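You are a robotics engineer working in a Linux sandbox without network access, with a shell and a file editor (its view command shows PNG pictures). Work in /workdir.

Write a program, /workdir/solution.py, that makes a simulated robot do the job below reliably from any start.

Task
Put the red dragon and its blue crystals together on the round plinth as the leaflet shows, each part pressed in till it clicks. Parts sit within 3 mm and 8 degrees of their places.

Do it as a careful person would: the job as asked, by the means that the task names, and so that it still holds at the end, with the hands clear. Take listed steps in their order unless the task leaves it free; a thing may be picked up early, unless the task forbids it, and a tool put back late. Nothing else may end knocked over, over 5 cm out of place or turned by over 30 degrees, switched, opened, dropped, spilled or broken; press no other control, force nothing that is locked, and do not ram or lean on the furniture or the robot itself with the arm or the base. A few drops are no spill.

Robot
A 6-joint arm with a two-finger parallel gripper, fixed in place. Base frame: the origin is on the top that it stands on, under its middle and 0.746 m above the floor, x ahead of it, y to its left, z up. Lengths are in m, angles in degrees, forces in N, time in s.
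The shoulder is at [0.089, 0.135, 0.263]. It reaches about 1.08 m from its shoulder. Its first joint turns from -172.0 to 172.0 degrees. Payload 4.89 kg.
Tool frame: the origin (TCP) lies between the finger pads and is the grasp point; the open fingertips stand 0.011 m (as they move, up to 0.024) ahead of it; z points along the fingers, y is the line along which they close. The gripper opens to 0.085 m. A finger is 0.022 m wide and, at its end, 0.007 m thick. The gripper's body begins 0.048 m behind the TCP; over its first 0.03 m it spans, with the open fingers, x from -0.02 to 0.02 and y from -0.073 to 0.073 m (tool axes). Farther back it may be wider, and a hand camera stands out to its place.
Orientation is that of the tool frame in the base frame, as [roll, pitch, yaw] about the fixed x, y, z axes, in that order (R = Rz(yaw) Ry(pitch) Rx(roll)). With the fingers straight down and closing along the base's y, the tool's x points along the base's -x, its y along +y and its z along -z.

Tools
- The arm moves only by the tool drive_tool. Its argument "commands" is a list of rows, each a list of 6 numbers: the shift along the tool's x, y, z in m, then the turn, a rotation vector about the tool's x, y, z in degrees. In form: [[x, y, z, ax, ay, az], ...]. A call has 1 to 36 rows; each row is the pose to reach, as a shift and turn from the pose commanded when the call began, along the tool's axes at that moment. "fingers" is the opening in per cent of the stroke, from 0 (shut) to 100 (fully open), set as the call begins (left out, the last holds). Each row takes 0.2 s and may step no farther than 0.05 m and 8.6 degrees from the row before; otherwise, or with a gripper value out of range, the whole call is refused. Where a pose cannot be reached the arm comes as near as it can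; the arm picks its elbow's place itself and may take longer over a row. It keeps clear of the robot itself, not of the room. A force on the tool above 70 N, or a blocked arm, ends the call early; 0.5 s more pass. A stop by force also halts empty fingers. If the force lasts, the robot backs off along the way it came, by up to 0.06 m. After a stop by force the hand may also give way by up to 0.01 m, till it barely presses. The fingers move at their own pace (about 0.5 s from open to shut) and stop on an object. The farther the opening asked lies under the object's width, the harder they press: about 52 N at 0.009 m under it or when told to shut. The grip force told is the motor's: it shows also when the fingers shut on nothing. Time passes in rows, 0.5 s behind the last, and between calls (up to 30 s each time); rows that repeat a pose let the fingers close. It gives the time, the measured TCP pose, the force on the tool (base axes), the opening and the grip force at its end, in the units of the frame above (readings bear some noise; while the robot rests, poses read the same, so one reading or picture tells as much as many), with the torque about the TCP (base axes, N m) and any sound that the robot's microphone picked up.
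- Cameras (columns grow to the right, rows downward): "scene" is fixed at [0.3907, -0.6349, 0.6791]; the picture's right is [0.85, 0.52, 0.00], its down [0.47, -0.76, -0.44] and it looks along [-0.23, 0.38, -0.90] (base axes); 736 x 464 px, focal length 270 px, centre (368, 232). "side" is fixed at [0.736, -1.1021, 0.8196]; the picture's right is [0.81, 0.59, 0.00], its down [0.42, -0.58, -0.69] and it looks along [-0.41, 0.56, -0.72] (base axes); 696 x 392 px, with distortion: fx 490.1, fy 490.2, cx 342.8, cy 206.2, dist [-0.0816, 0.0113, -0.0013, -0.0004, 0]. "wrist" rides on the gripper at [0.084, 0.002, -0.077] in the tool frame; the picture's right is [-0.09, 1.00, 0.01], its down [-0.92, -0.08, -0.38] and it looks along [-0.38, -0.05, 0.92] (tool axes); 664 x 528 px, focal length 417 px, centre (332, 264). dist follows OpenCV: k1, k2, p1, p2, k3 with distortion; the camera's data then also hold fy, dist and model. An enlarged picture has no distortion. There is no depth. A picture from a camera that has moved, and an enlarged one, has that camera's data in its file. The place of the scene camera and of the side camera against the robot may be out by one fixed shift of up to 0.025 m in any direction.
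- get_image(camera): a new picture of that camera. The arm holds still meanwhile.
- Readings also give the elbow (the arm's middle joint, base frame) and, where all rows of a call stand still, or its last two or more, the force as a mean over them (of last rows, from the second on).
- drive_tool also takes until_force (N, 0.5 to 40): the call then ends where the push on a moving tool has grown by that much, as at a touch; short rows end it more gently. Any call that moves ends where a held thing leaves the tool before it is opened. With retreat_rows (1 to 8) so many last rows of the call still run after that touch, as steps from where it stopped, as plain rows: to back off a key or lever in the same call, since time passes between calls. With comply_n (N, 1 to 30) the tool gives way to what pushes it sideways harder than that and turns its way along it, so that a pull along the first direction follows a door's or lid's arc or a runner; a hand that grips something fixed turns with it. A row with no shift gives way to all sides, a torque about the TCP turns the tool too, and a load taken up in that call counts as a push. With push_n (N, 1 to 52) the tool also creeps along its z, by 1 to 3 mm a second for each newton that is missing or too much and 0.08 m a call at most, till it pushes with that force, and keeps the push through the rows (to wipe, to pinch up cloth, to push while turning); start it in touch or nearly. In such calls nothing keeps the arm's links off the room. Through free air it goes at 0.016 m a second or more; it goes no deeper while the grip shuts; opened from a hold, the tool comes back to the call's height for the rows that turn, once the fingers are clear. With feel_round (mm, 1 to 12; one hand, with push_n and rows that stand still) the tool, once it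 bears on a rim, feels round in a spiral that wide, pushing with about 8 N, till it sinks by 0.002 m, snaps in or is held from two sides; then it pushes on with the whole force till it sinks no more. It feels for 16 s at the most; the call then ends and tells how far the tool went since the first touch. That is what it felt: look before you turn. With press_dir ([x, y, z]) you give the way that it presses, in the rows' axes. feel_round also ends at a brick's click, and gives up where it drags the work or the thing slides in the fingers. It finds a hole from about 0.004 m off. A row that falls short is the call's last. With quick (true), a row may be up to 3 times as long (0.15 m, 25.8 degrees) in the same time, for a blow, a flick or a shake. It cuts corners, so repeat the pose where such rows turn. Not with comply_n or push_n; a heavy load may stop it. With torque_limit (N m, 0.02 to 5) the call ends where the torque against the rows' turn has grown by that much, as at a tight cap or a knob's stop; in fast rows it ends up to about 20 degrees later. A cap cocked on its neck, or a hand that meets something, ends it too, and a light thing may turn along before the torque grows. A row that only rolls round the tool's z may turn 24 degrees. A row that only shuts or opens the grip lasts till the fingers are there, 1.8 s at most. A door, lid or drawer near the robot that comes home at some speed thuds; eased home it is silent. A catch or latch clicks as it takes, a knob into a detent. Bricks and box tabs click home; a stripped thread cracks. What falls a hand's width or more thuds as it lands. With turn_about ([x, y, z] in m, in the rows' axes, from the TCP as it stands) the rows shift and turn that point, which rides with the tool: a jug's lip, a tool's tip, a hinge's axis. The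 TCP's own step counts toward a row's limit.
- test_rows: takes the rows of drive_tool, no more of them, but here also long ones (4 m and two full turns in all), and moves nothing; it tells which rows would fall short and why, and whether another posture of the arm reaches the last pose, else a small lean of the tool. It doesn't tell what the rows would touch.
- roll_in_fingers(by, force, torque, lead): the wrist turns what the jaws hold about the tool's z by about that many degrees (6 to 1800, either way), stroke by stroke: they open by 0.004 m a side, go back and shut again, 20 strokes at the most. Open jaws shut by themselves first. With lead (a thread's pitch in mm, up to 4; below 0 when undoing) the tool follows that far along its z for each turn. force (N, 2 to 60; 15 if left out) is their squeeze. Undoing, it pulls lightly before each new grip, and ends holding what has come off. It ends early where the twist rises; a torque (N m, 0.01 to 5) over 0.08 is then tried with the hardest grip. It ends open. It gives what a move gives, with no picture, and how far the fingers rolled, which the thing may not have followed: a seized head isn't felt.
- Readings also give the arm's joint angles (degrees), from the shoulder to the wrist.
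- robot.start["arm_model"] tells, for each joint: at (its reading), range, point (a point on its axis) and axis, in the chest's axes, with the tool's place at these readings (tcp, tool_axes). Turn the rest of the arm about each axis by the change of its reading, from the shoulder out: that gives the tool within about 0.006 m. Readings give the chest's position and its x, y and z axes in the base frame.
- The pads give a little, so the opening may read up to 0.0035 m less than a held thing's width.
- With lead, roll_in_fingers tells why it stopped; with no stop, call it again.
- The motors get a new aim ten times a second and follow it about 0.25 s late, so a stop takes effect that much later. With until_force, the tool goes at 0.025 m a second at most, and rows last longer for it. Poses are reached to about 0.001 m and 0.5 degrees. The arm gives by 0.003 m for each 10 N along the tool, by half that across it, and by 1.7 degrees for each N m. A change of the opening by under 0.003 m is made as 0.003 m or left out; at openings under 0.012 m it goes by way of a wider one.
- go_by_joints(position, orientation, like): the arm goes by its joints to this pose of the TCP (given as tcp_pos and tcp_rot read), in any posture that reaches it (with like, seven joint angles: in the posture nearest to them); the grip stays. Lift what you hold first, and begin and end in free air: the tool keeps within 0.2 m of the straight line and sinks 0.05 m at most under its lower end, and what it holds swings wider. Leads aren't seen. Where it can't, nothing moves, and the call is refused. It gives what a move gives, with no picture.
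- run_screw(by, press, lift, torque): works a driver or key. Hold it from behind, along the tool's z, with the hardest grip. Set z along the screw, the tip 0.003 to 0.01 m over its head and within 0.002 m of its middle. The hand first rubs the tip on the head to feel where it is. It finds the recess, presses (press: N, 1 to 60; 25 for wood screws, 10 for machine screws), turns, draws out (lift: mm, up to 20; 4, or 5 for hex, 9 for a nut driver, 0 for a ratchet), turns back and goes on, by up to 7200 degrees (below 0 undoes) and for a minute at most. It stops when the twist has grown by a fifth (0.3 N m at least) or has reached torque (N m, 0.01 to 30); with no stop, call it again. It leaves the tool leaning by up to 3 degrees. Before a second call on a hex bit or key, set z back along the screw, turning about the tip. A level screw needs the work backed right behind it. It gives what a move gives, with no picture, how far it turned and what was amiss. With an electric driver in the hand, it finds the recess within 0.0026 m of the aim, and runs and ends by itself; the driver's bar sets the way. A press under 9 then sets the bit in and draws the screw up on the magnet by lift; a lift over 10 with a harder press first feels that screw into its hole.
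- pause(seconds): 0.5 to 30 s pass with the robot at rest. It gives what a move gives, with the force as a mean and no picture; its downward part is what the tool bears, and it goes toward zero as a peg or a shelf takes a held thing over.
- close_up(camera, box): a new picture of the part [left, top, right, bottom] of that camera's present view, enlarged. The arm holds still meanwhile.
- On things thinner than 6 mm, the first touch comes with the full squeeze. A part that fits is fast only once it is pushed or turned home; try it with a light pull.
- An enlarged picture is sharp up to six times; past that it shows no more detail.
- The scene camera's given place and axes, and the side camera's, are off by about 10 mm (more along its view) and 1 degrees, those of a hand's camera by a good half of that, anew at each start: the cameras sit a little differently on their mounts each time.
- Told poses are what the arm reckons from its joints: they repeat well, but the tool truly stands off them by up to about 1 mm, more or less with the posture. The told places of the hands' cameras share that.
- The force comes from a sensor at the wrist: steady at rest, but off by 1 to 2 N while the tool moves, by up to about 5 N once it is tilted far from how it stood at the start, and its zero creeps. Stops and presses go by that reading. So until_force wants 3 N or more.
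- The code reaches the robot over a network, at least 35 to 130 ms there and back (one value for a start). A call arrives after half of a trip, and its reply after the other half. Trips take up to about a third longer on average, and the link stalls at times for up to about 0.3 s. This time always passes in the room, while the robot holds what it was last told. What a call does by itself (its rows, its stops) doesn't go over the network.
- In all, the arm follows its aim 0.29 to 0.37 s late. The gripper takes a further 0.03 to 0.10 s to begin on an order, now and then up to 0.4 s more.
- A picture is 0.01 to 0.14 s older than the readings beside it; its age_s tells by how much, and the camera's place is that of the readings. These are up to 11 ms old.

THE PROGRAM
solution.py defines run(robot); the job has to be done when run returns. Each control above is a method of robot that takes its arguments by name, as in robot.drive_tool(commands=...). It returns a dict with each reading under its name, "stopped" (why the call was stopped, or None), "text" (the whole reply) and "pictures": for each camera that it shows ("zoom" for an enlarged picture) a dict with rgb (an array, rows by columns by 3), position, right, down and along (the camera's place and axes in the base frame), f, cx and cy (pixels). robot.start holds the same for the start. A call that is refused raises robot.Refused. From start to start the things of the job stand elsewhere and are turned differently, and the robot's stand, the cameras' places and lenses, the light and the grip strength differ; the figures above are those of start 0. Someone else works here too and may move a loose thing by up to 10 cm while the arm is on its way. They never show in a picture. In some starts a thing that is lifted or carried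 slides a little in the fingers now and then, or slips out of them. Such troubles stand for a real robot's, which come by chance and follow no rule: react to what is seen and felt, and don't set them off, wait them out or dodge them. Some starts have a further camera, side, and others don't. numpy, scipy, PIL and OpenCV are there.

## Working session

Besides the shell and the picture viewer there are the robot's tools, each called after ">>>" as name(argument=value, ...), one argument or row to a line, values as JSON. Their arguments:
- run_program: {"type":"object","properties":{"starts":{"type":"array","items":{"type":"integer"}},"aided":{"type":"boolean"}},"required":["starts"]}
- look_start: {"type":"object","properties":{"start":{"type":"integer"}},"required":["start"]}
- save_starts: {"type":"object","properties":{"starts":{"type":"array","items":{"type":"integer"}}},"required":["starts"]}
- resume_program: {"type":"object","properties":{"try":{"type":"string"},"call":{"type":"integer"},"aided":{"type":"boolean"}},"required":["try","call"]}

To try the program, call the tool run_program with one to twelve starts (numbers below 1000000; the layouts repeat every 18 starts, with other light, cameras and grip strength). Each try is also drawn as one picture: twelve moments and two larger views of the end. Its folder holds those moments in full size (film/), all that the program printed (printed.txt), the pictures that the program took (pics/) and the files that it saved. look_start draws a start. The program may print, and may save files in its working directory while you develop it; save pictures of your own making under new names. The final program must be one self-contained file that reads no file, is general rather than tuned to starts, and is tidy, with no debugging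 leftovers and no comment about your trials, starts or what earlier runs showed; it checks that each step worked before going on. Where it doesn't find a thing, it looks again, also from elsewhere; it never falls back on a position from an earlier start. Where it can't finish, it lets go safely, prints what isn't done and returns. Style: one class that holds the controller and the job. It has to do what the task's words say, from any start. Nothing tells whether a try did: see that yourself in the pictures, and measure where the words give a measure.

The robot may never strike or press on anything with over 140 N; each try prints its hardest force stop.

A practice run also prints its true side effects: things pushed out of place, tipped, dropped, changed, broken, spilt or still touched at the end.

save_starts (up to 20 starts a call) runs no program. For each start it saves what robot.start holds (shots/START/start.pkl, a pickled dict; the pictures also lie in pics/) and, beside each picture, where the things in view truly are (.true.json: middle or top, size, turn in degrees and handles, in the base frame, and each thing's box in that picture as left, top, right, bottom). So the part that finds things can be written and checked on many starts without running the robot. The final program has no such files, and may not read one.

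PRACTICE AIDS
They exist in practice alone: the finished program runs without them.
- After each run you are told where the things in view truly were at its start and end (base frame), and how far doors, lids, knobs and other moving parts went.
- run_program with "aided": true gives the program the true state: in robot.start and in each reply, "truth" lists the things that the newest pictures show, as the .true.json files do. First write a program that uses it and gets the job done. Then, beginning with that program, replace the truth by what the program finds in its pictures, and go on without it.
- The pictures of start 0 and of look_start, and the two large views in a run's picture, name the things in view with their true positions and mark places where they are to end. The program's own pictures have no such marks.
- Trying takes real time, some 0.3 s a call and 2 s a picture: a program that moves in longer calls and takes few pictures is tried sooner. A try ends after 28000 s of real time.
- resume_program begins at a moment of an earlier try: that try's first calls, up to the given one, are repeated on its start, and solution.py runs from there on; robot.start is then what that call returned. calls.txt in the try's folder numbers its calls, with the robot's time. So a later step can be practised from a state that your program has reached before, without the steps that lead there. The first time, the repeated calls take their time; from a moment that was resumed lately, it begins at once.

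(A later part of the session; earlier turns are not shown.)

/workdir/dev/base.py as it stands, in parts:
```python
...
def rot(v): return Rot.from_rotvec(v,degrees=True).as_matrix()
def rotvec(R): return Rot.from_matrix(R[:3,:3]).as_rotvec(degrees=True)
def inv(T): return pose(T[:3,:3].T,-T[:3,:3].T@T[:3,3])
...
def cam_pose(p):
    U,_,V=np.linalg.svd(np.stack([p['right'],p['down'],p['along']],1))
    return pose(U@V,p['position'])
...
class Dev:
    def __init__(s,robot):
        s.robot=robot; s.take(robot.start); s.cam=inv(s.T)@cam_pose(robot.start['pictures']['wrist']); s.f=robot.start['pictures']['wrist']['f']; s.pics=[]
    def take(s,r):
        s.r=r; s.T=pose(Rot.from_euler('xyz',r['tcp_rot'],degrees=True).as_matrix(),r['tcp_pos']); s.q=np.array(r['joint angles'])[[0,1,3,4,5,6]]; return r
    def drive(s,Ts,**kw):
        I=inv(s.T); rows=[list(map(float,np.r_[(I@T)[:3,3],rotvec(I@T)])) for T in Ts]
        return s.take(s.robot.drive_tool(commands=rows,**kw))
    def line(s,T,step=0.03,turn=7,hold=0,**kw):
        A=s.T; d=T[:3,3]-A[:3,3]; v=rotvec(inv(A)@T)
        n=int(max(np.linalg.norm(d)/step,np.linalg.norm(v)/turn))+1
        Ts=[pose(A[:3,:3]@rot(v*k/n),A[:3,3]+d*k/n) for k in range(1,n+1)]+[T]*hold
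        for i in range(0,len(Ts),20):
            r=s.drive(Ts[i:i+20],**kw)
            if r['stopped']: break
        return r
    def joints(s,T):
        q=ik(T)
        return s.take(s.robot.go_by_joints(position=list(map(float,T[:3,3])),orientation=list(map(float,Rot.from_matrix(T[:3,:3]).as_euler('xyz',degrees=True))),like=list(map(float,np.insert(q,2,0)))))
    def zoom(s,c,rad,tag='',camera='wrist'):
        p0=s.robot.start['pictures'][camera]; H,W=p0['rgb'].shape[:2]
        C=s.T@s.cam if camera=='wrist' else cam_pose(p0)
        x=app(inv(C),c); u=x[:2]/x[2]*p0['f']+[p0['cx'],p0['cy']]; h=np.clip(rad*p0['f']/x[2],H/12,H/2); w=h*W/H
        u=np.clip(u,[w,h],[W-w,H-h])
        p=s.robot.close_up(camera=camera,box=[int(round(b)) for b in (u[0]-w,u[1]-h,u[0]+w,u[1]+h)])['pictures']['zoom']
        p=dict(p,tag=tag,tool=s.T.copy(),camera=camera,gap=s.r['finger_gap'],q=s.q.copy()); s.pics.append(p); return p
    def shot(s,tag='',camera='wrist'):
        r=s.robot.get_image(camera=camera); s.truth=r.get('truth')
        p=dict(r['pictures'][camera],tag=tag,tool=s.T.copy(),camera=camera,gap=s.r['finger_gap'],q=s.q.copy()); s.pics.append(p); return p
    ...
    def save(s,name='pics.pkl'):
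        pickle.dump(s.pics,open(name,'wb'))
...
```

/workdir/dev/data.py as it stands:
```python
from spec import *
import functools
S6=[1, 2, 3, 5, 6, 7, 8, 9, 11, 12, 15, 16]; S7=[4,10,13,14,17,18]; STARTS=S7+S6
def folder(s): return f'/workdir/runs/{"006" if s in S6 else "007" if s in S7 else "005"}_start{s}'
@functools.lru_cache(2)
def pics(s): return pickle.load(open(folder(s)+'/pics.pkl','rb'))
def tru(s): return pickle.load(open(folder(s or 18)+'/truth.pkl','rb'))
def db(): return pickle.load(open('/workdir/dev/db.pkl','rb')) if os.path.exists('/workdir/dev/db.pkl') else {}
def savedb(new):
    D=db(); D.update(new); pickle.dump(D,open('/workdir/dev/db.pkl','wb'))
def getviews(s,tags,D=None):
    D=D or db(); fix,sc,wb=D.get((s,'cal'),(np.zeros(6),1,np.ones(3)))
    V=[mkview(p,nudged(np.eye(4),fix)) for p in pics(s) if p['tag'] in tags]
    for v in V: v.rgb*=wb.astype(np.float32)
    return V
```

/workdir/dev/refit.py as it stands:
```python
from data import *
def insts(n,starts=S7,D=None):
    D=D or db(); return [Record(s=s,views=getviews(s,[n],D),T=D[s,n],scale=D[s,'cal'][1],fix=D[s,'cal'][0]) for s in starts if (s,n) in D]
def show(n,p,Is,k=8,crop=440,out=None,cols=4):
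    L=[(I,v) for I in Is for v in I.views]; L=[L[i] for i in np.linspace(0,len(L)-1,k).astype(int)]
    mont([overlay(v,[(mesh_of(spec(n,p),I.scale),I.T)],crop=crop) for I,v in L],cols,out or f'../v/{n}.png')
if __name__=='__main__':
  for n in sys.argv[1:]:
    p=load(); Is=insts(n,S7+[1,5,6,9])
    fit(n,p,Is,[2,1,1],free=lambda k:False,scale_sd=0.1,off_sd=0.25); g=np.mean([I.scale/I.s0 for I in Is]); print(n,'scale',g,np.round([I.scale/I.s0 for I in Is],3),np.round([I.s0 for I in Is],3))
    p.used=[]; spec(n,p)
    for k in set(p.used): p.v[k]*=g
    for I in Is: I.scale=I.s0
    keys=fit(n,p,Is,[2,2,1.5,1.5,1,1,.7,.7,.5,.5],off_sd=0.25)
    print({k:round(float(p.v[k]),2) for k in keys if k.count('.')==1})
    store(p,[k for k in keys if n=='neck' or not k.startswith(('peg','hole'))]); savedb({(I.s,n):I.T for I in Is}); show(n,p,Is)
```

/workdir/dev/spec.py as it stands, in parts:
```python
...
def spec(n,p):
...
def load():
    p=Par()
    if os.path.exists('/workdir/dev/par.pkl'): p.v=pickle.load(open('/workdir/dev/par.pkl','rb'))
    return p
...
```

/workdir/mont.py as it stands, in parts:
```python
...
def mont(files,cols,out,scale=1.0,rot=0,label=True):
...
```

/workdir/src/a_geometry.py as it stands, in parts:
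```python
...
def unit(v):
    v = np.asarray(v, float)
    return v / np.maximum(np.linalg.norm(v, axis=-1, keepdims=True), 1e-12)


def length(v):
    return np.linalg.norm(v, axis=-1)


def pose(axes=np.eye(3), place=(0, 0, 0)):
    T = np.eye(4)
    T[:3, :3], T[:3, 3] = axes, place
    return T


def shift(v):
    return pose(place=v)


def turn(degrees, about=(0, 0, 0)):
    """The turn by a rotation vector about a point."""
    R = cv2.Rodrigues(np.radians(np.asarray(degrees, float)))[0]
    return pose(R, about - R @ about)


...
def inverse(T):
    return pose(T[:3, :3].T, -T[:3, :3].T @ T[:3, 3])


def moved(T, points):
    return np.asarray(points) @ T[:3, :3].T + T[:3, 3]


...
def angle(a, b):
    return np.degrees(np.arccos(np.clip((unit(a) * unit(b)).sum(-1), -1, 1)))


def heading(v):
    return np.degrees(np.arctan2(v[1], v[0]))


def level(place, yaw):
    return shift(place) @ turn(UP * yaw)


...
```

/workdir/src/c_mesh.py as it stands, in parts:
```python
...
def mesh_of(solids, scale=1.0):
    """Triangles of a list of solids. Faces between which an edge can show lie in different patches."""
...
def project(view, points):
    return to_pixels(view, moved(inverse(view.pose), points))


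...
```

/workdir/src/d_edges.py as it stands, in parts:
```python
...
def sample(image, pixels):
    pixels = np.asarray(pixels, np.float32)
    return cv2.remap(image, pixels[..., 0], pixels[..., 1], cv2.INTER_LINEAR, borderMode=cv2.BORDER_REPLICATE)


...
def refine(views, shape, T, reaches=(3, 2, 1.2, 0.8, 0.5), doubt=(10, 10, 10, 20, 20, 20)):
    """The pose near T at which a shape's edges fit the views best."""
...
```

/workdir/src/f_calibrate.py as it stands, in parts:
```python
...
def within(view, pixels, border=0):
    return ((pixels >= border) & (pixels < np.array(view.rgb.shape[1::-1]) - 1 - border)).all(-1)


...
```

View /workdir/v/wing2.png

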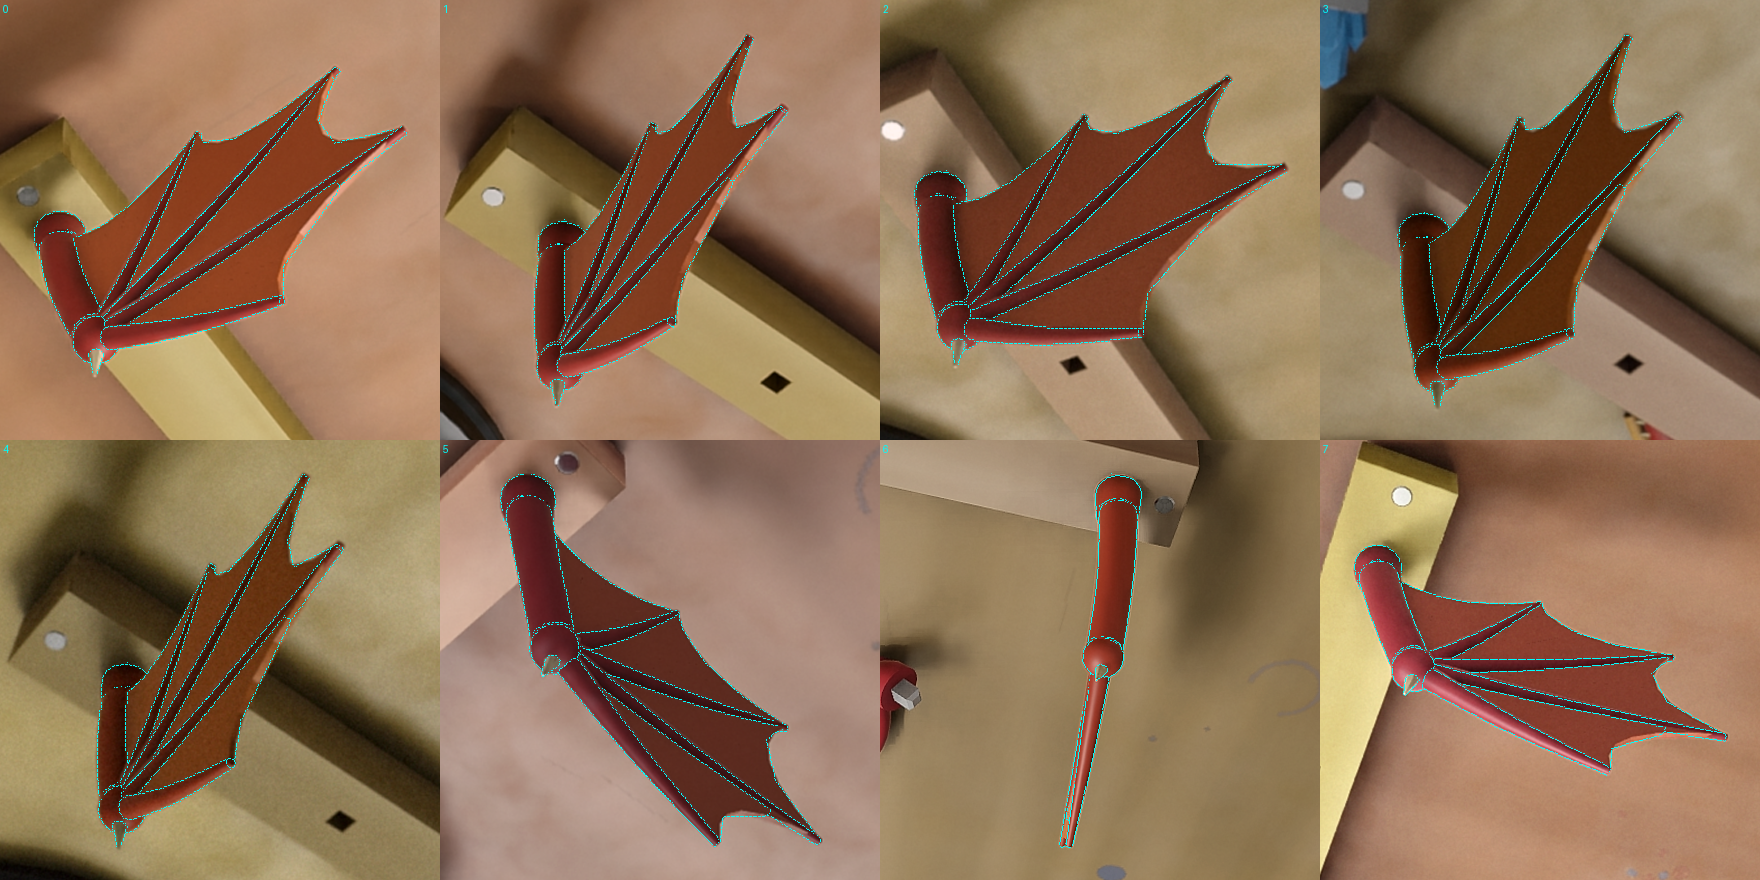

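```bash
cd /workdir/dev && cat > t7.py <<'E'
from refit import *
p=load(); D=db(); ims=[]
for s in [4,10,13,14,18,1,6,2]:
    A,B=D[s,'wing'],D[s,'wing2']; sc=D[s,'cal'][1]; P=D[s,'plinth']
    yaw=tru(s)['wing']['yaw']; F=level(np.r_[(A[:2,3]+B[:2,3])/2,P[2,3]+0.0245*sc],yaw)
    print(s,round(sc,3),(moved(inverse(F),[A[:3,3],B[:3,3],P[:3,3]])*1000/sc).round(1).tolist(),round(heading(A[:3,0])-yaw,1),round(heading(B[:3,0])-yaw,1))
    G=moved(F,np.stack(np.meshgrid(np.arange(-400,400,1.),np.arange(100,-300,-1.),[0.]),-1)[:,:,0]*MM*sc); im=np.zeros(G.shape); best=np.zeros(G.shape[:2])
    for v in getviews(s,['over'],D):
        u=project(v,G); w=within(v,u)*unit(v.pose[:3,3]-G)[...,2]*np.where(u[...,1]>330,0.3,1); m=w>best; im[m]=sample(v.rgb,u)[m]; best=np.maximum(w,best)
    im=im.clip(0,255).astype(np.uint8); im[::50,::5]=255; im[::5,::50]=255; ims.append(im)
mont(ims,2,'../v/a.png')
E
python3 t7.py
```

```text
4 0.924 [[-205.5, -0.7, 0.5], [205.5, 0.7, 0.7], [23.2, 4.9, -24.5]] 1.7 -1.5
10 0.962 [[-197.6, 0.5, 0.4], [197.6, -0.5, 0.2], [31.8, -160.0, -24.5]] 1.4 -1.7
13 1.019 [[-186.5, 0.3, 0.6], [186.5, -0.3, 0.4], [-7.3, -121.2, -24.5]] 1.5 -1.7
14 0.939 [[-202.2, -1.2, 0.1], [202.2, 1.2, 0.5], [12.8, -75.8, -24.5]] 1.9 -1.2
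18 0.997 [[-190.7, -0.0, 0.5], [190.7, 0.0, 0.4], [27.4, 24.2, -24.5]] 1.6 -1.6
1 0.903 [[-210.6, 1.2, 0.6], [210.6, -1.2, 0.4], [-99.5, -157.6, -24.5]] 1.3 -1.9
6 1.034 [[-183.8, 1.1, 0.4], [183.8, -1.1, 0.0], [35.1, -92.9, -24.5]] 1.3 -1.9
2 0.929 [[-204.8, -0.2, -1.5], [204.8, 0.2, -1.9], [82.4, -37.7, -24.5]] 0.4 -0.4
```

View /workdir/v/a.png

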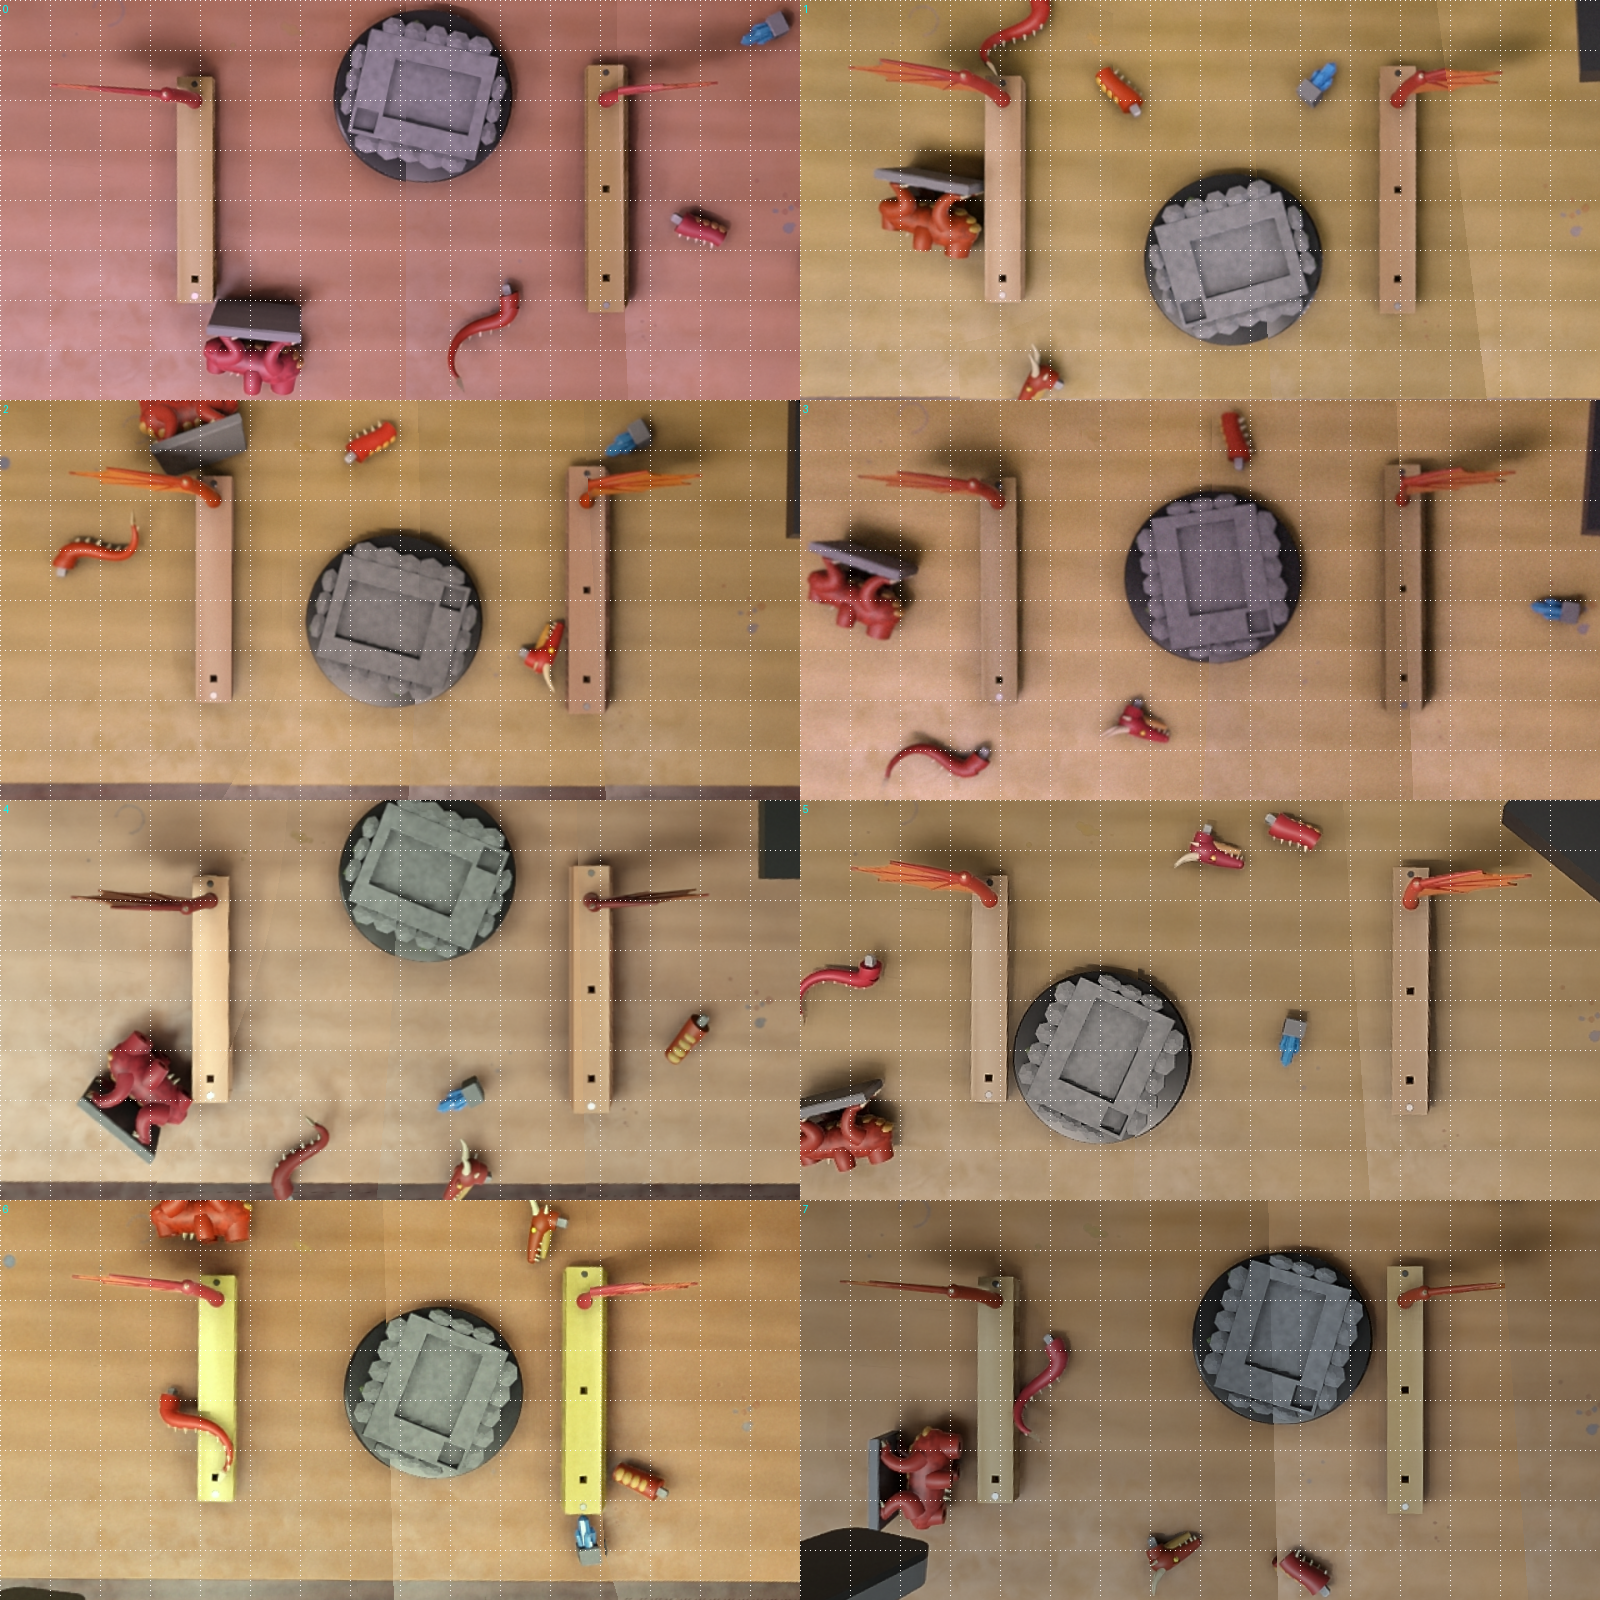

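```bash
cd /workdir/dev && cat > t8.py <<'E'
from refit import *
p=load(); D=db(); new={}
for n in ['crystal','neck','head','tail','body','wing','wing2']:
    for s in STARTS:
        if (s,n) not in D: continue
        V=getviews(s,[D.get((s,n,'tag'),n)],D); sc=D[s,'cal'][1]
        if len(V)<2: continue
        m=mesh_of(spec(n,p),sc); T=D[s,n]
        if n[0]=='w':
            t=tru(s)[D[s,n,'tag']]; T=level(t['centre'],t['yaw'])@turn([0,2*(1 if n=='wing2' else -1),0])@shift(-(m.points.min(0)+m.points.max(0))/2)
        r=refine(V,Record(mesh=m,middle=m.points.mean(0)),T); new[s,n]=T=r.pose
        if n[0]=='w' or (n in('crystal','body') and s not in S7) or len(V)<3: continue
        z=(moved(T,m.points)[:,2]-D[s,'plinth'][2,3])*1000/sc; P=m.points*1000/sc; low=[]
        for k in np.argsort(z):
            if z[k]<1.0 and all(length(P[k]-q[:3])>14 for q in low): low.append(np.r_[P[k],z[k]])
        print(n,s,round(r.share,2),T[2,:3].round(2),' '.join(f'({a:.0f},{b:.0f},{c:.0f}):{d:.1f}' for a,b,c,d in low))
savedb(new)
E
python3 t8.py | sort -k1,1 -k4,6
```

```text
body 18 0.77 [ 0.99  0.   -0.14] (-24,-2,67):-1.5 (-29,16,31):-1.0 (-28,-17,32):-1.0
body 10 0.77 [ 0.99 -0.   -0.15] (-24,-2,67):-1.8 (-29,16,31):-0.7 (-28,-17,32):-0.4
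body 13 0.71 [ 0.99 -0.   -0.15] (-24,-2,67):-2.0 (-29,16,31):-0.9 (-28,-17,32):-0.7
body 14 0.79 [ 0.99 -0.   -0.15] (-24,-2,67):-2.2 (-29,16,31):-1.2 (-28,-17,32):-0.9
body 4 0.76 [ 0.99 -0.   -0.16] (-24,-2,67):-2.2 (-29,16,31):-1.0 (-28,-17,32):-0.8
body 17 0.79 [ 0.99 -0.01 -0.15] (-24,-2,67):-2.1 (-29,16,31):-1.0 (-28,-17,32):-0.7
crystal 17 0.95 [ 0.   -1.    0.01] (-11,11,2):0.2 (-0,11,29):0.2 (11,11,2):0.2 (-11,11,16):0.4 (11,11,16):0.4
crystal 10 0.93 [ 1.   -0.    0.01] (-11,11,2):-0.3 (-11,0,29):-0.2 (-11,-11,2):-0.2 (-11,11,16):-0.1 (-11,-11,16):-0.1
crystal 18 0.94 [ 1.   -0.    0.01] (-11,11,2):-0.3 (-11,-11,2):-0.3 (-11,0,29):-0.2 (-11,11,16):-0.1 (-11,-11,16):-0.1
crystal 4 0.97 [-0.    1.    0.01] (11,-11,2):-0.4 (-11,-11,2):-0.4 (0,-11,29):-0.3 (11,-11,16):-0.2 (-11,-11,16):-0.2
crystal 13 0.76 [0.   1.   0.01] (-11,-11,2):-0.2 (11,-11,2):-0.2 (0,-11,29):-0.1 (-11,-11,16):-0.0 (11,-11,16):0.0
crystal 14 0.91 [0.   1.   0.01] (-11,-11,2):0.1 (11,-11,2):0.1 (0,-11,29):0.2 (-11,-11,16):0.3 (11,-11,16):0.3
head 1 0.94 [ 0.97  0.18 -0.15] (-12,-15,20):-2.4 (-6,-43,15):-1.1 (-12,11,28):0.5 (-12,1,16):0.7
head 5 0.95 [ 0.97  0.18 -0.15] (-12,-15,20):-2.3 (-6,-43,15):-0.9 (-12,11,28):0.6 (-12,1,16):0.8
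head 6 0.93 [ 0.97  0.18 -0.16] (-12,-15,20):-2.5 (-6,-43,15):-1.1 (-12,11,28):0.2 (-12,1,16):0.5
head 7 0.94 [ 0.97  0.18 -0.15] (-12,-15,20):-2.5 (-6,-43,15):-1.2 (-12,11,28):0.3 (-12,1,16):0.5
head 17 0.94 [0.94 0.18 0.27] (-5,-42,7):-1.6 (-12,-9,13):-0.5 (-9,-3,0):-0.2 (-7,-31,15):0.7
head 11 0.92 [0.94 0.19 0.27] (-5,-42,7):-1.4 (-12,-9,13):-0.2 (-9,-3,0):0.1 (-7,-31,15):0.9
head 12 0.92 [0.94 0.19 0.27] (-5,-42,7):-2.0 (-12,-9,13):-0.8 (-9,-3,0):-0.5 (-7,-31,15):0.3
head 13 0.85 [0.94 0.19 0.27] (-5,-42,7):-1.5 (-12,-9,13):-0.3 (-9,-3,0):-0.0 (-7,-31,15):0.9
head 14 0.9 [0.94 0.19 0.27] (-5,-42,7):-1.8 (-12,-9,13):-0.6 (-9,-3,0):-0.3 (-7,-31,15):0.6
head 16 0.89 [0.94 0.19 0.27] (-5,-42,7):-1.3 (-12,-9,13):0.0 (-9,-3,0):0.3
head 2 0.91 [0.94 0.19 0.27] (-5,-42,7):-1.9 (-12,-9,13):-0.7 (-9,-3,0):-0.4 (-7,-31,15):0.4
head 4 0.91 [0.94 0.19 0.27] (-5,-42,7):-1.7 (-12,-9,13):-0.4 (-9,-3,0):-0.1 (-7,-31,15):0.7
head 9 0.9 [0.94 0.19 0.27] (-5,-42,7):-1.9 (-12,-9,13):-0.7 (-9,-3,0):-0.4 (-7,-31,15):0.4
head 10 0.91 [0.94 0.2  0.27] (-5,-42,7):-2.1 (-12,-9,13):-0.5 (-9,-3,0):-0.2 (-7,-31,15):0.4
head 18 0.92 [0.94 0.22 0.27] (-5,-42,7):-2.9 (-12,-9,13):-0.7 (-9,-3,0):-0.3 (-7,-31,15):-0.3 (-3,-27,2):0.7
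head 3 0.94 [0.95 0.2  0.24] (-5,-42,7):-1.5 (-12,-9,13):-0.1 (-9,-3,0):0.7 (-7,-31,15):0.7
neck 6 0.93 [ 0.01 -0.96 -0.29] (-0,7,42):-6.2 (-0,13,17):-4.9 (0,12,0):0.8
neck 14 0.92 [ 0.99  0.16 -0.03] (-9,-12,39):-0.5 (-11,-4,0):-0.2 (-10,-8,23):-0.1
neck 5 0.95 [ 0.99  0.16 -0.03] (-9,-12,39):-0.5 (-11,-4,0):-0.3 (-10,-8,23):-0.2
neck 7 0.79 [ 0.99  0.17 -0.03] (-9,-12,39):-0.7 (-11,-4,0):-0.4 (-10,-8,23):-0.3
neck 17 0.94 [ 0.99 -0.07 -0.09] (-9,-8,46):-1.0 (-11,-1,12):-0.4 (-10,-7,31):-0.4
neck 1 0.95 [ 0.99 -0.08 -0.09] (-9,-8,46):-1.5 (-10,-7,31):-0.8 (-11,-2,15):-0.8 (-12,0,0):-0.5
neck 10 0.91 [ 0.99 -0.08 -0.09] (-9,-8,46):-1.1 (-11,-2,15):-0.5 (-10,-7,31):-0.5 (-12,0,0):-0.3
neck 2 0.93 [ 0.99 -0.08 -0.09] (-9,-8,46):-1.2 (-11,-2,15):-0.6 (-10,-7,31):-0.6 (-12,0,0):-0.4
neck 3 0.93 [ 0.99 -0.08 -0.09] (-9,-8,46):-1.1 (-11,-2,15):-0.5 (-10,-7,31):-0.5 (-12,0,0):-0.2
neck 4 0.93 [ 0.99 -0.08 -0.09] (-9,-8,46):-1.3 (-10,-7,31):-0.6 (-11,-2,15):-0.6 (-12,0,0):-0.3
neck 18 0.95 [-0.   -0.96 -0.29] (-0,7,42):-5.9 (-0,13,17):-4.6
neck 16 0.91 [-0.99  0.16 -0.03] (9,-12,39):-0.1 (11,-4,0):0.0 (10,-8,23):0.2
neck 12 0.93 [-0.99  0.17 -0.03] (9,-12,39):-0.7 (11,-4,0):-0.5 (10,-8,23):-0.4
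neck 13 0.9 [-0.99  0.17 -0.03] (9,-12,39):-0.2 (11,-4,0):-0.0 (10,-8,23):0.1
neck 9 0.88 [-0.99 -0.07 -0.09] (9,-8,46):-1.3 (11,-2,15):-0.7 (10,-7,31):-0.7 (12,0,0):-0.5
neck 8 0.92 [-0.99 -0.08 -0.09] (9,-8,46):-0.6 (11,-1,12):-0.0 (10,-7,31):0.0
tail 12 0.86 [ 0.77 -0.09 -0.63] (-5,21,28):-0.8 (39,59,75):-0.4 (3,31,35):-0.1
tail 9 0.82 [ 0.77 -0.09 -0.63] (-5,21,28):-0.7 (39,59,75):-0.2 (3,31,35):-0.1
tail 1 0.88 [ 0.78 -0.16 -0.6 ] (-4,27,28):-0.2 (39,59,75):0.2
tail 3 0.87 [ 0.78 -0.17 -0.6 ] (-4,27,28):-0.7 (39,59,75):-0.5 (5,41,34):0.6 (32,62,62):0.8
tail 10 0.83 [ 0.96 -0.25  0.1 ] (-10,3,0):-0.4 (-5,32,24):-0.4 (-7,17,20):0.8
tail 16 0.8 [ 0.96 -0.25  0.09] (-10,3,0):-0.2 (-5,32,24):-0.2
tail 5 0.88 [ 0.96 -0.25  0.1 ] (-10,3,0):-0.3 (-5,32,24):-0.3 (-7,17,20):1.0
tail 13 0.7 [ 0.96 -0.26  0.1 ] (-10,3,0):-0.4 (-5,32,24):-0.2 (-9,6,15):1.0
tail 14 0.86 [ 0.96 -0.26  0.1 ] (-5,32,24):-0.6 (-10,3,0):-0.5 (-7,17,20):0.7
tail 15 0.83 [ 0.96 -0.26  0.1 ] (-5,32,24):-0.3 (-10,3,0):-0.2
tail 17 0.85 [ 0.96 -0.26  0.1 ] (-10,3,0):-0.4 (-5,32,24):-0.4 (-7,17,20):0.9
tail 18 0.84 [ 0.96 -0.26  0.11] (-10,3,0):-0.6 (-5,32,24):-0.4 (-9,6,15):0.8
tail 4 0.87 [ 0.96 -0.26  0.09] (-5,32,24):-0.3 (-10,3,0):-0.2 (-7,17,20):1.0
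tail 8 0.85 [ 0.96 -0.26  0.09] (-5,32,24):0.4 (-10,3,0):0.5
tail 2 0.85 [ 0.98 -0.19  0.01] (-6,27,24):-0.2 (-10,3,0):-0.1 (-9,6,15):0.2
tail 11 0.86 [-0.44  0.75 -0.49] (3,-6,16):-0.1
tail 6 0.84 [-0.8   0.46  0.39] (8,-6,0):-0.5
```

```bash
cd /workdir && cat > solution.py <<'E'
import sys; sys.path.insert(0,'/workdir/dev')
from base import *
def run(robot):
    d=Dev(robot)
    C=cam_pose(robot.start['pictures']['scene']); print(C, list(robot.start['pictures']))
    for c,p in robot.start['pictures'].items(): d.pics.append(dict(p,tag='start',camera=c,tool=d.T.copy(),gap=d.r['finger_gap'],q=d.q.copy()))
    d.line(pose(d.T[:3,:3],[0.6,-0.2,0.25]))
    c=np.array([0.42,-0.32,0.33])
    R=rot([0,0,0])@rot([-35,0,0])@d.T[:3,:3]
    for k,(a,f) in enumerate([(-135,100),(-90,100),(-45,100),(0,100),(0,50),(0,10),(45,10),(90,10)]):
        T=pose(R@rot([0,0,a]),c)@pose(None,[0,0,0.1]); d.line(T,hold=3,fingers=f)
        d.zoom(c,0.17,'g','scene'); print(d.r['finger_gap'],d.r['text'] if k==0 else '')
        if a==0: d.shot('g')
    d.save()
E
```

```text
(no output)
```

>>> run_program(
  starts=[18,4],
)

```text
start 18: the program crashed; ended at 8 s after 3 calls; force stops 0; side effects: none; picture: runs/008_start18/film.png
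truly, at the start (base frame, m): dragon plinth middle [0.149, -0.537, 0.008], turned 158.0 degrees; crystal cluster middle [0.377, -0.507, 0.005], turned 117.0 degrees; dragon body middle [0.361, -0.82, 0.02], turned 142.0 degrees; dragon tail middle [0.431, -0.669, 0.016], turned 95.0 degrees; dragon wing middle [0.171, -0.807, 0.064], turned 90.0 degrees; dragon wing middle [0.171, -0.321, 0.064], turned 90.0 degrees; dragon neck middle [0.313, -0.276, 0.004], turned -128.0 degrees; dragon head middle [0.459, -0.502, 0.004], turned 18.0 degrees
truly, at the end (base frame, m): dragon plinth middle [0.149, -0.537, 0.008], turned 158.0 degrees; crystal cluster middle [0.377, -0.507, 0.005], turned 117.0 degrees; dragon body middle [0.361, -0.82, 0.02], turned 142.0 degrees; dragon tail middle [0.431, -0.669, 0.016], turned 95.0 degrees; dragon wing middle [0.171, -0.807, 0.064], turned 90.0 degrees; dragon wing middle [0.171, -0.321, 0.064], turned 90.0 degrees; dragon neck middle [0.313, -0.276, 0.004], turned -128.0 degrees; dragon head middle [0.459, -0.502, 0.004], turned 18.0 degrees
[[ 0.8515  0.5234 -0.0317  0.2187]
 [ 0.5244 -0.8499  0.0516 -0.6479]
 [ 0.     -0.0605 -0.9982  0.675 ]
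 [ 0.      0.      0.      1.    ]] ['scene', 'wrist', 'side']
Traceback (most recent call last):
  File "solution.py", line 11, in run
    T=pose(R@rot([0,0,a]),c)@pose(None,[0,0,0.1]); d.line(T,hold=3,fingers=f)
                                                   ~~~~~~^^^^^^^^^^^^^^^^^^^^
  File "/workdir/dev/base.py", line 46, in line
    r=s.drive(Ts[i:i+20],**kw)
  File "/workdir/dev/base.py", line 40, in drive
    return s.take(s.robot.drive_tool(commands=rows,**kw))
                  ~~~~~~~~~~~~~~~~~~^^^^^^^^^^^^^^^^^^^^
Refused: row 1 steps farther than a row can; nothing moved

start 4: the program crashed; ended at 10 s after 4 calls; force stops 0; side effects: none; picture: runs/008_start4/film.png
truly, at the start (base frame, m): dragon plinth middle [0.051, -0.566, 0.01], turned -15.0 degrees; crystal cluster middle [0.001, -0.25, 0.007], turned 114.0 degrees; dragon body middle [0.28, -0.731, 0.021], turned -9.0 degrees; dragon tail middle [0.277, -0.516, 0.017], turned -99.0 degrees; dragon wing middle [0.045, -0.827, 0.062], turned 88.0 degrees; dragon wing middle [0.06, -0.349, 0.062], turned 88.0 degrees; dragon neck middle [0.185, -0.319, 0.006], turned 11.0 degrees; dragon head middle [0.228, -0.196, 0.006], turned 161.0 degrees; leaflet middle [-0.209, -0.563, 0.135], turned 90.0 degrees
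truly, at the end (base frame, m): dragon plinth middle [0.051, -0.566, 0.01], turned -15.0 degrees; crystal cluster middle [0.001, -0.25, 0.007], turned 114.0 degrees; dragon body middle [0.28, -0.731, 0.021], turned -9.0 degrees; dragon tail middle [0.277, -0.516, 0.017], turned -99.0 degrees; dragon wing middle [0.045, -0.827, 0.062], turned 88.0 degrees; dragon wing middle [0.06, -0.349, 0.062], turned 88.0 degrees; dragon neck middle [0.185, -0.319, 0.006], turned 11.0 degrees; dragon head middle [0.228, -0.196, 0.006], turned 161.0 degrees
[[ 0.9991 -0.0313 -0.0299  0.2188]
 [-0.032  -0.9993 -0.0214 -0.5008]
 [-0.0292  0.0223 -0.9993  0.5157]
 [ 0.      0.      0.      1.    ]] ['scene', 'wrist', 'side']
Traceback (most recent call last):
  File "solution.py", line 11, in run
    T=pose(R@rot([0,0,a]),c)@pose(None,[0,0,0.1]); d.line(T,hold=3,fingers=f)
                                                   ~~~~~~^^^^^^^^^^^^^^^^^^^^
  File "/workdir/dev/base.py", line 46, in line
    r=s.drive(Ts[i:i+20],**kw)
  File "/workdir/dev/base.py", line 40, in drive
    return s.take(s.robot.drive_tool(commands=rows,**kw))
                  ~~~~~~~~~~~~~~~~~~^^^^^^^^^^^^^^^^^^^^
Refused: row 1 steps farther than a row can; nothing moved
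```

```bash
cd /workdir && python3 - <<'E'
s=open('dev/base.py').read()
s=s.replace("s.pics=[]\n","s.pics=[]; s.cmd=s.T.copy()\n",1)
s=s.replace("""        I=inv(s.T); rows=[list(map(float,np.r_[(I@T)[:3,3],rotvec(I@T)])) for T in Ts]
        return s.take(s.robot.drive_tool(commands=rows,**kw))""","""        I=inv(s.cmd); rows=[list(map(float,np.r_[(I@T)[:3,3],rotvec(I@T)])) for T in Ts]
        r=s.take(s.robot.drive_tool(commands=rows,**kw)); s.cmd=s.T.copy() if r['stopped'] or 'push_n' in kw or 'comply_n' in kw else Ts[-1].copy()
        return r
    def say(s,tag='',text=False):
        r=s.r; print(tag,'t%.1f'%r['t'],'p',(s.T[:3,3]*1000).round(1),'err',((s.T-s.cmd)[:3,3]*1000).round(1),rotvec(s.T@inv(s.cmd)).round(1),'F',r['wrist_force'],'gap',r['finger_gap'],r['gripper_force'],r['stopped'] or '',r.get('sound',''),r['text'] if text else '')""")
s=s.replace("A=s.T; d=","A=s.cmd; d=")
s=s.replace("        return s.take(s.robot.go_by_joints(","        s.cmd=T.copy()\n        return s.take(s.robot.go_by_joints(")
open('dev/base.py','w').write(s)
s=open('solution.py').read()
s=s.replace("d.line(T,hold=3,fingers=f)","d.line(T,fingers=f); d.say('a',k==0); d.drive([T]); d.say('b')").replace("; print(d.r['finger_gap'],d.r['text'] if k==0 else '')","").replace("; print(C, list(robot.start['pictures']))","").replace("d.T[:3,:3]\n","d.cmd[:3,:3]\n")
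open('solution.py','w').write(s)
E
```

```text
(no output)
```

>>> run_program(
  starts=[18],
  aided=true,
)

```text
start 18: the program ran to its end; ended at 29 s after 28 calls; force stops 0; side effects: none; picture: runs/009_start18/film.png
truly, at the start (base frame, m): dragon plinth middle [0.149, -0.537, 0.008], turned 158.0 degrees; crystal cluster middle [0.377, -0.507, 0.005], turned 117.0 degrees; dragon body middle [0.361, -0.82, 0.02], turned 142.0 degrees; dragon tail middle [0.431, -0.669, 0.016], turned 95.0 degrees; dragon wing middle [0.171, -0.807, 0.064], turned 90.0 degrees; dragon wing middle [0.171, -0.321, 0.064], turned 90.0 degrees; dragon neck middle [0.313, -0.276, 0.004], turned -128.0 degrees; dragon head middle [0.459, -0.502, 0.004], turned 18.0 degrees
truly, at the end (base frame, m): dragon plinth middle [0.149, -0.537, 0.008], turned 158.0 degrees; crystal cluster middle [0.377, -0.507, 0.005], turned 117.0 degrees; dragon body middle [0.361, -0.82, 0.02], turned 142.0 degrees; dragon tail middle [0.431, -0.669, 0.016], turned 95.0 degrees; dragon wing middle [0.171, -0.807, 0.064], turned 90.0 degrees; dragon wing middle [0.171, -0.321, 0.064], turned 90.0 degrees; dragon neck middle [0.313, -0.276, 0.004], turned -128.0 degrees; dragon head middle [0.459, -0.502, 0.004], turned 18.0 degrees
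a t7.9 p [ 435.8 -362.3  248.3] err [15.8 15.1  0.2] [  1.5  -3.3 -11.5] F [1.1, 0.4, -0.2] gap 0.0851 0.0   t: 7.9
tcp_pos: [0.4358, -0.3623, 0.2483]
tcp_rot: [157.4, -25.1, -52.4]
wrist_force: [1.1, 0.4, -0.2]
moment: [-0.04, 0.14, -0.08]
finger_gap: 0.0851
gripper_force: 0.0
joint angles: [-47.6, 8.2, 0.0, 125.9, 157.3, 114.6, -175.3]
elbow: [0.1059, -0.0401, 0.6839]
out of reach, approached as far as the arm can: row 19 (row 19: joint 6 at its end (1 is at the shoulder); short by 0.01 m and 5.0 degrees)
joints allow a turn about the tool's z of: [350.0, 0.0]
chest position: [-0.0001, 0.0, 0.2631]
chest axes: [[1.0, 0.0, 0.0], [0.0, 1.0, 0.0], [0.0, 0.0, 1.0]]
b t8.8 p [ 435.9 -362.2  248.2] err [15.9 15.2  0.1] [  1.5  -3.3 -11.5] F [0.9, 0.1, -0.3] gap 0.0851 0.1   
a t11.0 p [ 435.8 -362.3  248.4] err [15.8 15.1  0.3] [  1.4  -3.4 -11.6] F [1.1, 0.4, 0.1] gap 0.0851 0.1   
b t11.9 p [ 435.7 -362.3  248.3] err [15.7 15.1  0.2] [  1.4  -3.3 -11.5] F [1.2, 0.2, 0.0] gap 0.0851 0.0   
a t14.1 p [ 435.7 -362.3  248.2] err [15.7 15.1  0.1] [  1.4  -3.6 -11.5] F [0.6, 0.1, 0.0] gap 0.0851 0.1   
b t15.1 p [ 435.7 -362.3  248.1] err [15.7 15.1  0. ] [  1.3  -3.5 -11.4] F [0.9, 0.1, 0.3] gap 0.0851 0.1   
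a t17.3 p [ 435.7 -362.4  248.2] err [15.7 15.   0.1] [  1.5  -3.5 -11.3] F [0.9, 0.0, -0.1] gap 0.0851 0.0   
b t18.2 p [ 435.7 -362.4  248.2] err [15.7 15.   0.1] [  1.5  -3.5 -11.3] F [1.0, 0.2, -0.3] gap 0.0851 0.1   
a t19.5 p [ 435.7 -362.5  248.2] err [15.7 14.9  0.1] [  1.5  -3.5 -11.4] F [0.9, 0.0, 0.0] gap 0.0429 0.0   
b t20.4 p [ 435.7 -362.5  248.2] err [15.7 14.9  0.1] [  1.5  -3.5 -11.4] F [0.7, 0.2, 0.0] gap 0.0429 0.0   
a t21.8 p [ 435.7 -362.5  248.2] err [15.7 14.9  0.1] [  1.5  -3.5 -11.4] F [0.8, 0.0, 0.1] gap 0.0077 0.1   
b t22.7 p [ 435.7 -362.5  248.2] err [15.7 14.9  0.1] [  1.5  -3.5 -11.4] F [0.7, 0.1, 0.0] gap 0.0077 0.0   
a t25.0 p [ 435.6 -362.2  248.1] err [15.6 15.2  0. ] [  1.4  -3.3 -11.7] F [0.9, -0.1, 0.2] gap 0.0077 0.0   
b t25.9 p [ 435.6 -362.2  248.1] err [15.6 15.2  0. ] [  1.5  -3.2 -11.6] F [0.9, -0.2, 0.0] gap 0.0077 0.1   
a t28.1 p [ 435.5 -362.4  248.1] err [15.5 15.   0. ] [  1.4  -3.5 -11.7] F [0.9, 0.2, -0.4] gap 0.0077 0.0   
b t29.1 p [ 435.5 -362.4  248.3] err [15.5 15.   0.2] [  1.6  -3.5 -11.8] F [1.0, 0.4, -0.3] gap 0.0077 0.0
```

```bash
cd /workdir && cat > src/g_arm.py <<'E'
# ---------------------------------------------------------------- the arm and the hand

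SHOULDER = np.array([0.06, 0.0, 0.263])
UPPER_ARM, FOREARM, WRIST_ASIDE, WRIST_LINK, HAND = 0.425, 0.392, 0.134, 0.1, 0.2419
JOINT_RANGE = np.array([[-165, -12, 12, -55, 25, -171], [165, 100, 150, 265, 155, 171]])


def joints_at(T):
    """Joint angles for tool poses, with the elbow up; NaN where the arm doesn't reach."""
    wrist = T[..., :3, 3] - HAND * T[..., :3, 2] - SHOULDER
    with np.errstate(invalid="ignore"):
        pan = np.arctan2(wrist[..., 1], wrist[..., 0]) - np.arcsin(WRIST_ASIDE / length(wrist[..., :2]))
        out = np.stack([np.cos(pan), np.sin(pan), 0 * pan], -1)
        aside = np.cross(UP, out)
        link = unit(np.cross(T[..., :3, 2], aside))
        wrist = wrist - WRIST_LINK * link
        far, high = (wrist * out).sum(-1), wrist[..., 2]
        elbow = np.arccos((far ** 2 + high ** 2 - UPPER_ARM ** 2 - FOREARM ** 2) / (2 * UPPER_ARM * FOREARM))
    lift = np.arctan2(far, high) - np.arctan2(FOREARM * np.sin(elbow), UPPER_ARM + FOREARM * np.cos(elbow))
    return np.degrees(np.stack([
        pan, lift, elbow, lift + elbow + np.arctan2(link[..., 2], (link * out).sum(-1)),
        np.radians(angle(T[..., :3, 2], aside)),
        np.arctan2((link * T[..., :3, 1]).sum(-1), -(link * T[..., :3, 0]).sum(-1))], -1))


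def arm_at(joints):
    """Tool poses for joint angles, and the corners of the arm from the shoulder to the flange."""
    pan, lift, elbow, pitch, swing, roll = np.radians(np.moveaxis(joints, -1, 0))[..., None]
    out = np.concatenate([np.cos(pan), np.sin(pan), 0 * pan], -1)
    aside = np.cross(UP, out)
    link = out * np.cos(pitch - lift - elbow) + UP * np.sin(pitch - lift - elbow)
    z = aside * np.cos(swing) + np.cross(aside, link) * np.sin(swing)
    y = link * np.sin(roll) - np.cross(z, link) * np.cos(roll)
    bend = SHOULDER + UPPER_ARM * (out * np.sin(lift) + UP * np.cos(lift))
    wrist = bend + FOREARM * (out * np.sin(lift + elbow) + UP * np.cos(lift + elbow))
    middle = wrist + WRIST_ASIDE * aside + WRIST_LINK * link
    T = np.zeros(pan.shape[:-1] + (4, 4)) + np.eye(4)
    T[..., :3, :] = np.stack([np.cross(y, z), y, z, middle + HAND * z], -1)
    return T, np.stack([SHOULDER + WRIST_ASIDE * aside, bend + WRIST_ASIDE * aside, bend, wrist,
                        wrist + WRIST_ASIDE * aside, middle, middle + 0.07 * z], -2)


def fingertip(gap):
    """How far the fingertips stand ahead of the TCP at an opening."""
    return np.sqrt(0.0575 ** 2 - (gap / 2 - 0.0057) ** 2) - 0.033
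E
sed -i "s/; s.cmd=s.T.copy() if r\['stopped'\].*/; s.aim=Ts[-1]; s.cmd=s.T.copy()/; s/((s.T-s.cmd)/((s.T-s.aim)/; s/inv(s.cmd)).round/inv(s.aim)).round/" dev/base.py
cd dev; cat > t9.py <<'E'
from data import *
P=pickle.load(open('../runs/009_start18/pics.pkl','rb'))
for q in P[3:6]:
    j=joints_at(q['tool']); print(j,q['q'],abs(arm_at(j)[0]-q['tool']).max())
mont([(255*(q['rgb']/255)**0.6).astype(np.uint8) for q in P[3:]],4,'../v/a.png',0.7)
E
python3 t9.py
```

```text
[ -47.6112    8.2066  125.8516  157.2497  114.5601 -175.2321] [ -47.6    8.2  125.8  157.3  114.6 -175.2] 4.996003610813204e-16
[ -47.634     8.1906  125.9621  157.5184  114.562  -130.3219] [ -47.6    8.2  126.   157.5  114.5 -130.3] 2.220446049250313e-16
[-47.6596   8.2004 126.0875 157.836  114.5016 -85.4024] [-47.6   8.2 126.1 157.8 114.5 -85.4] 2.220446049250313e-16
```

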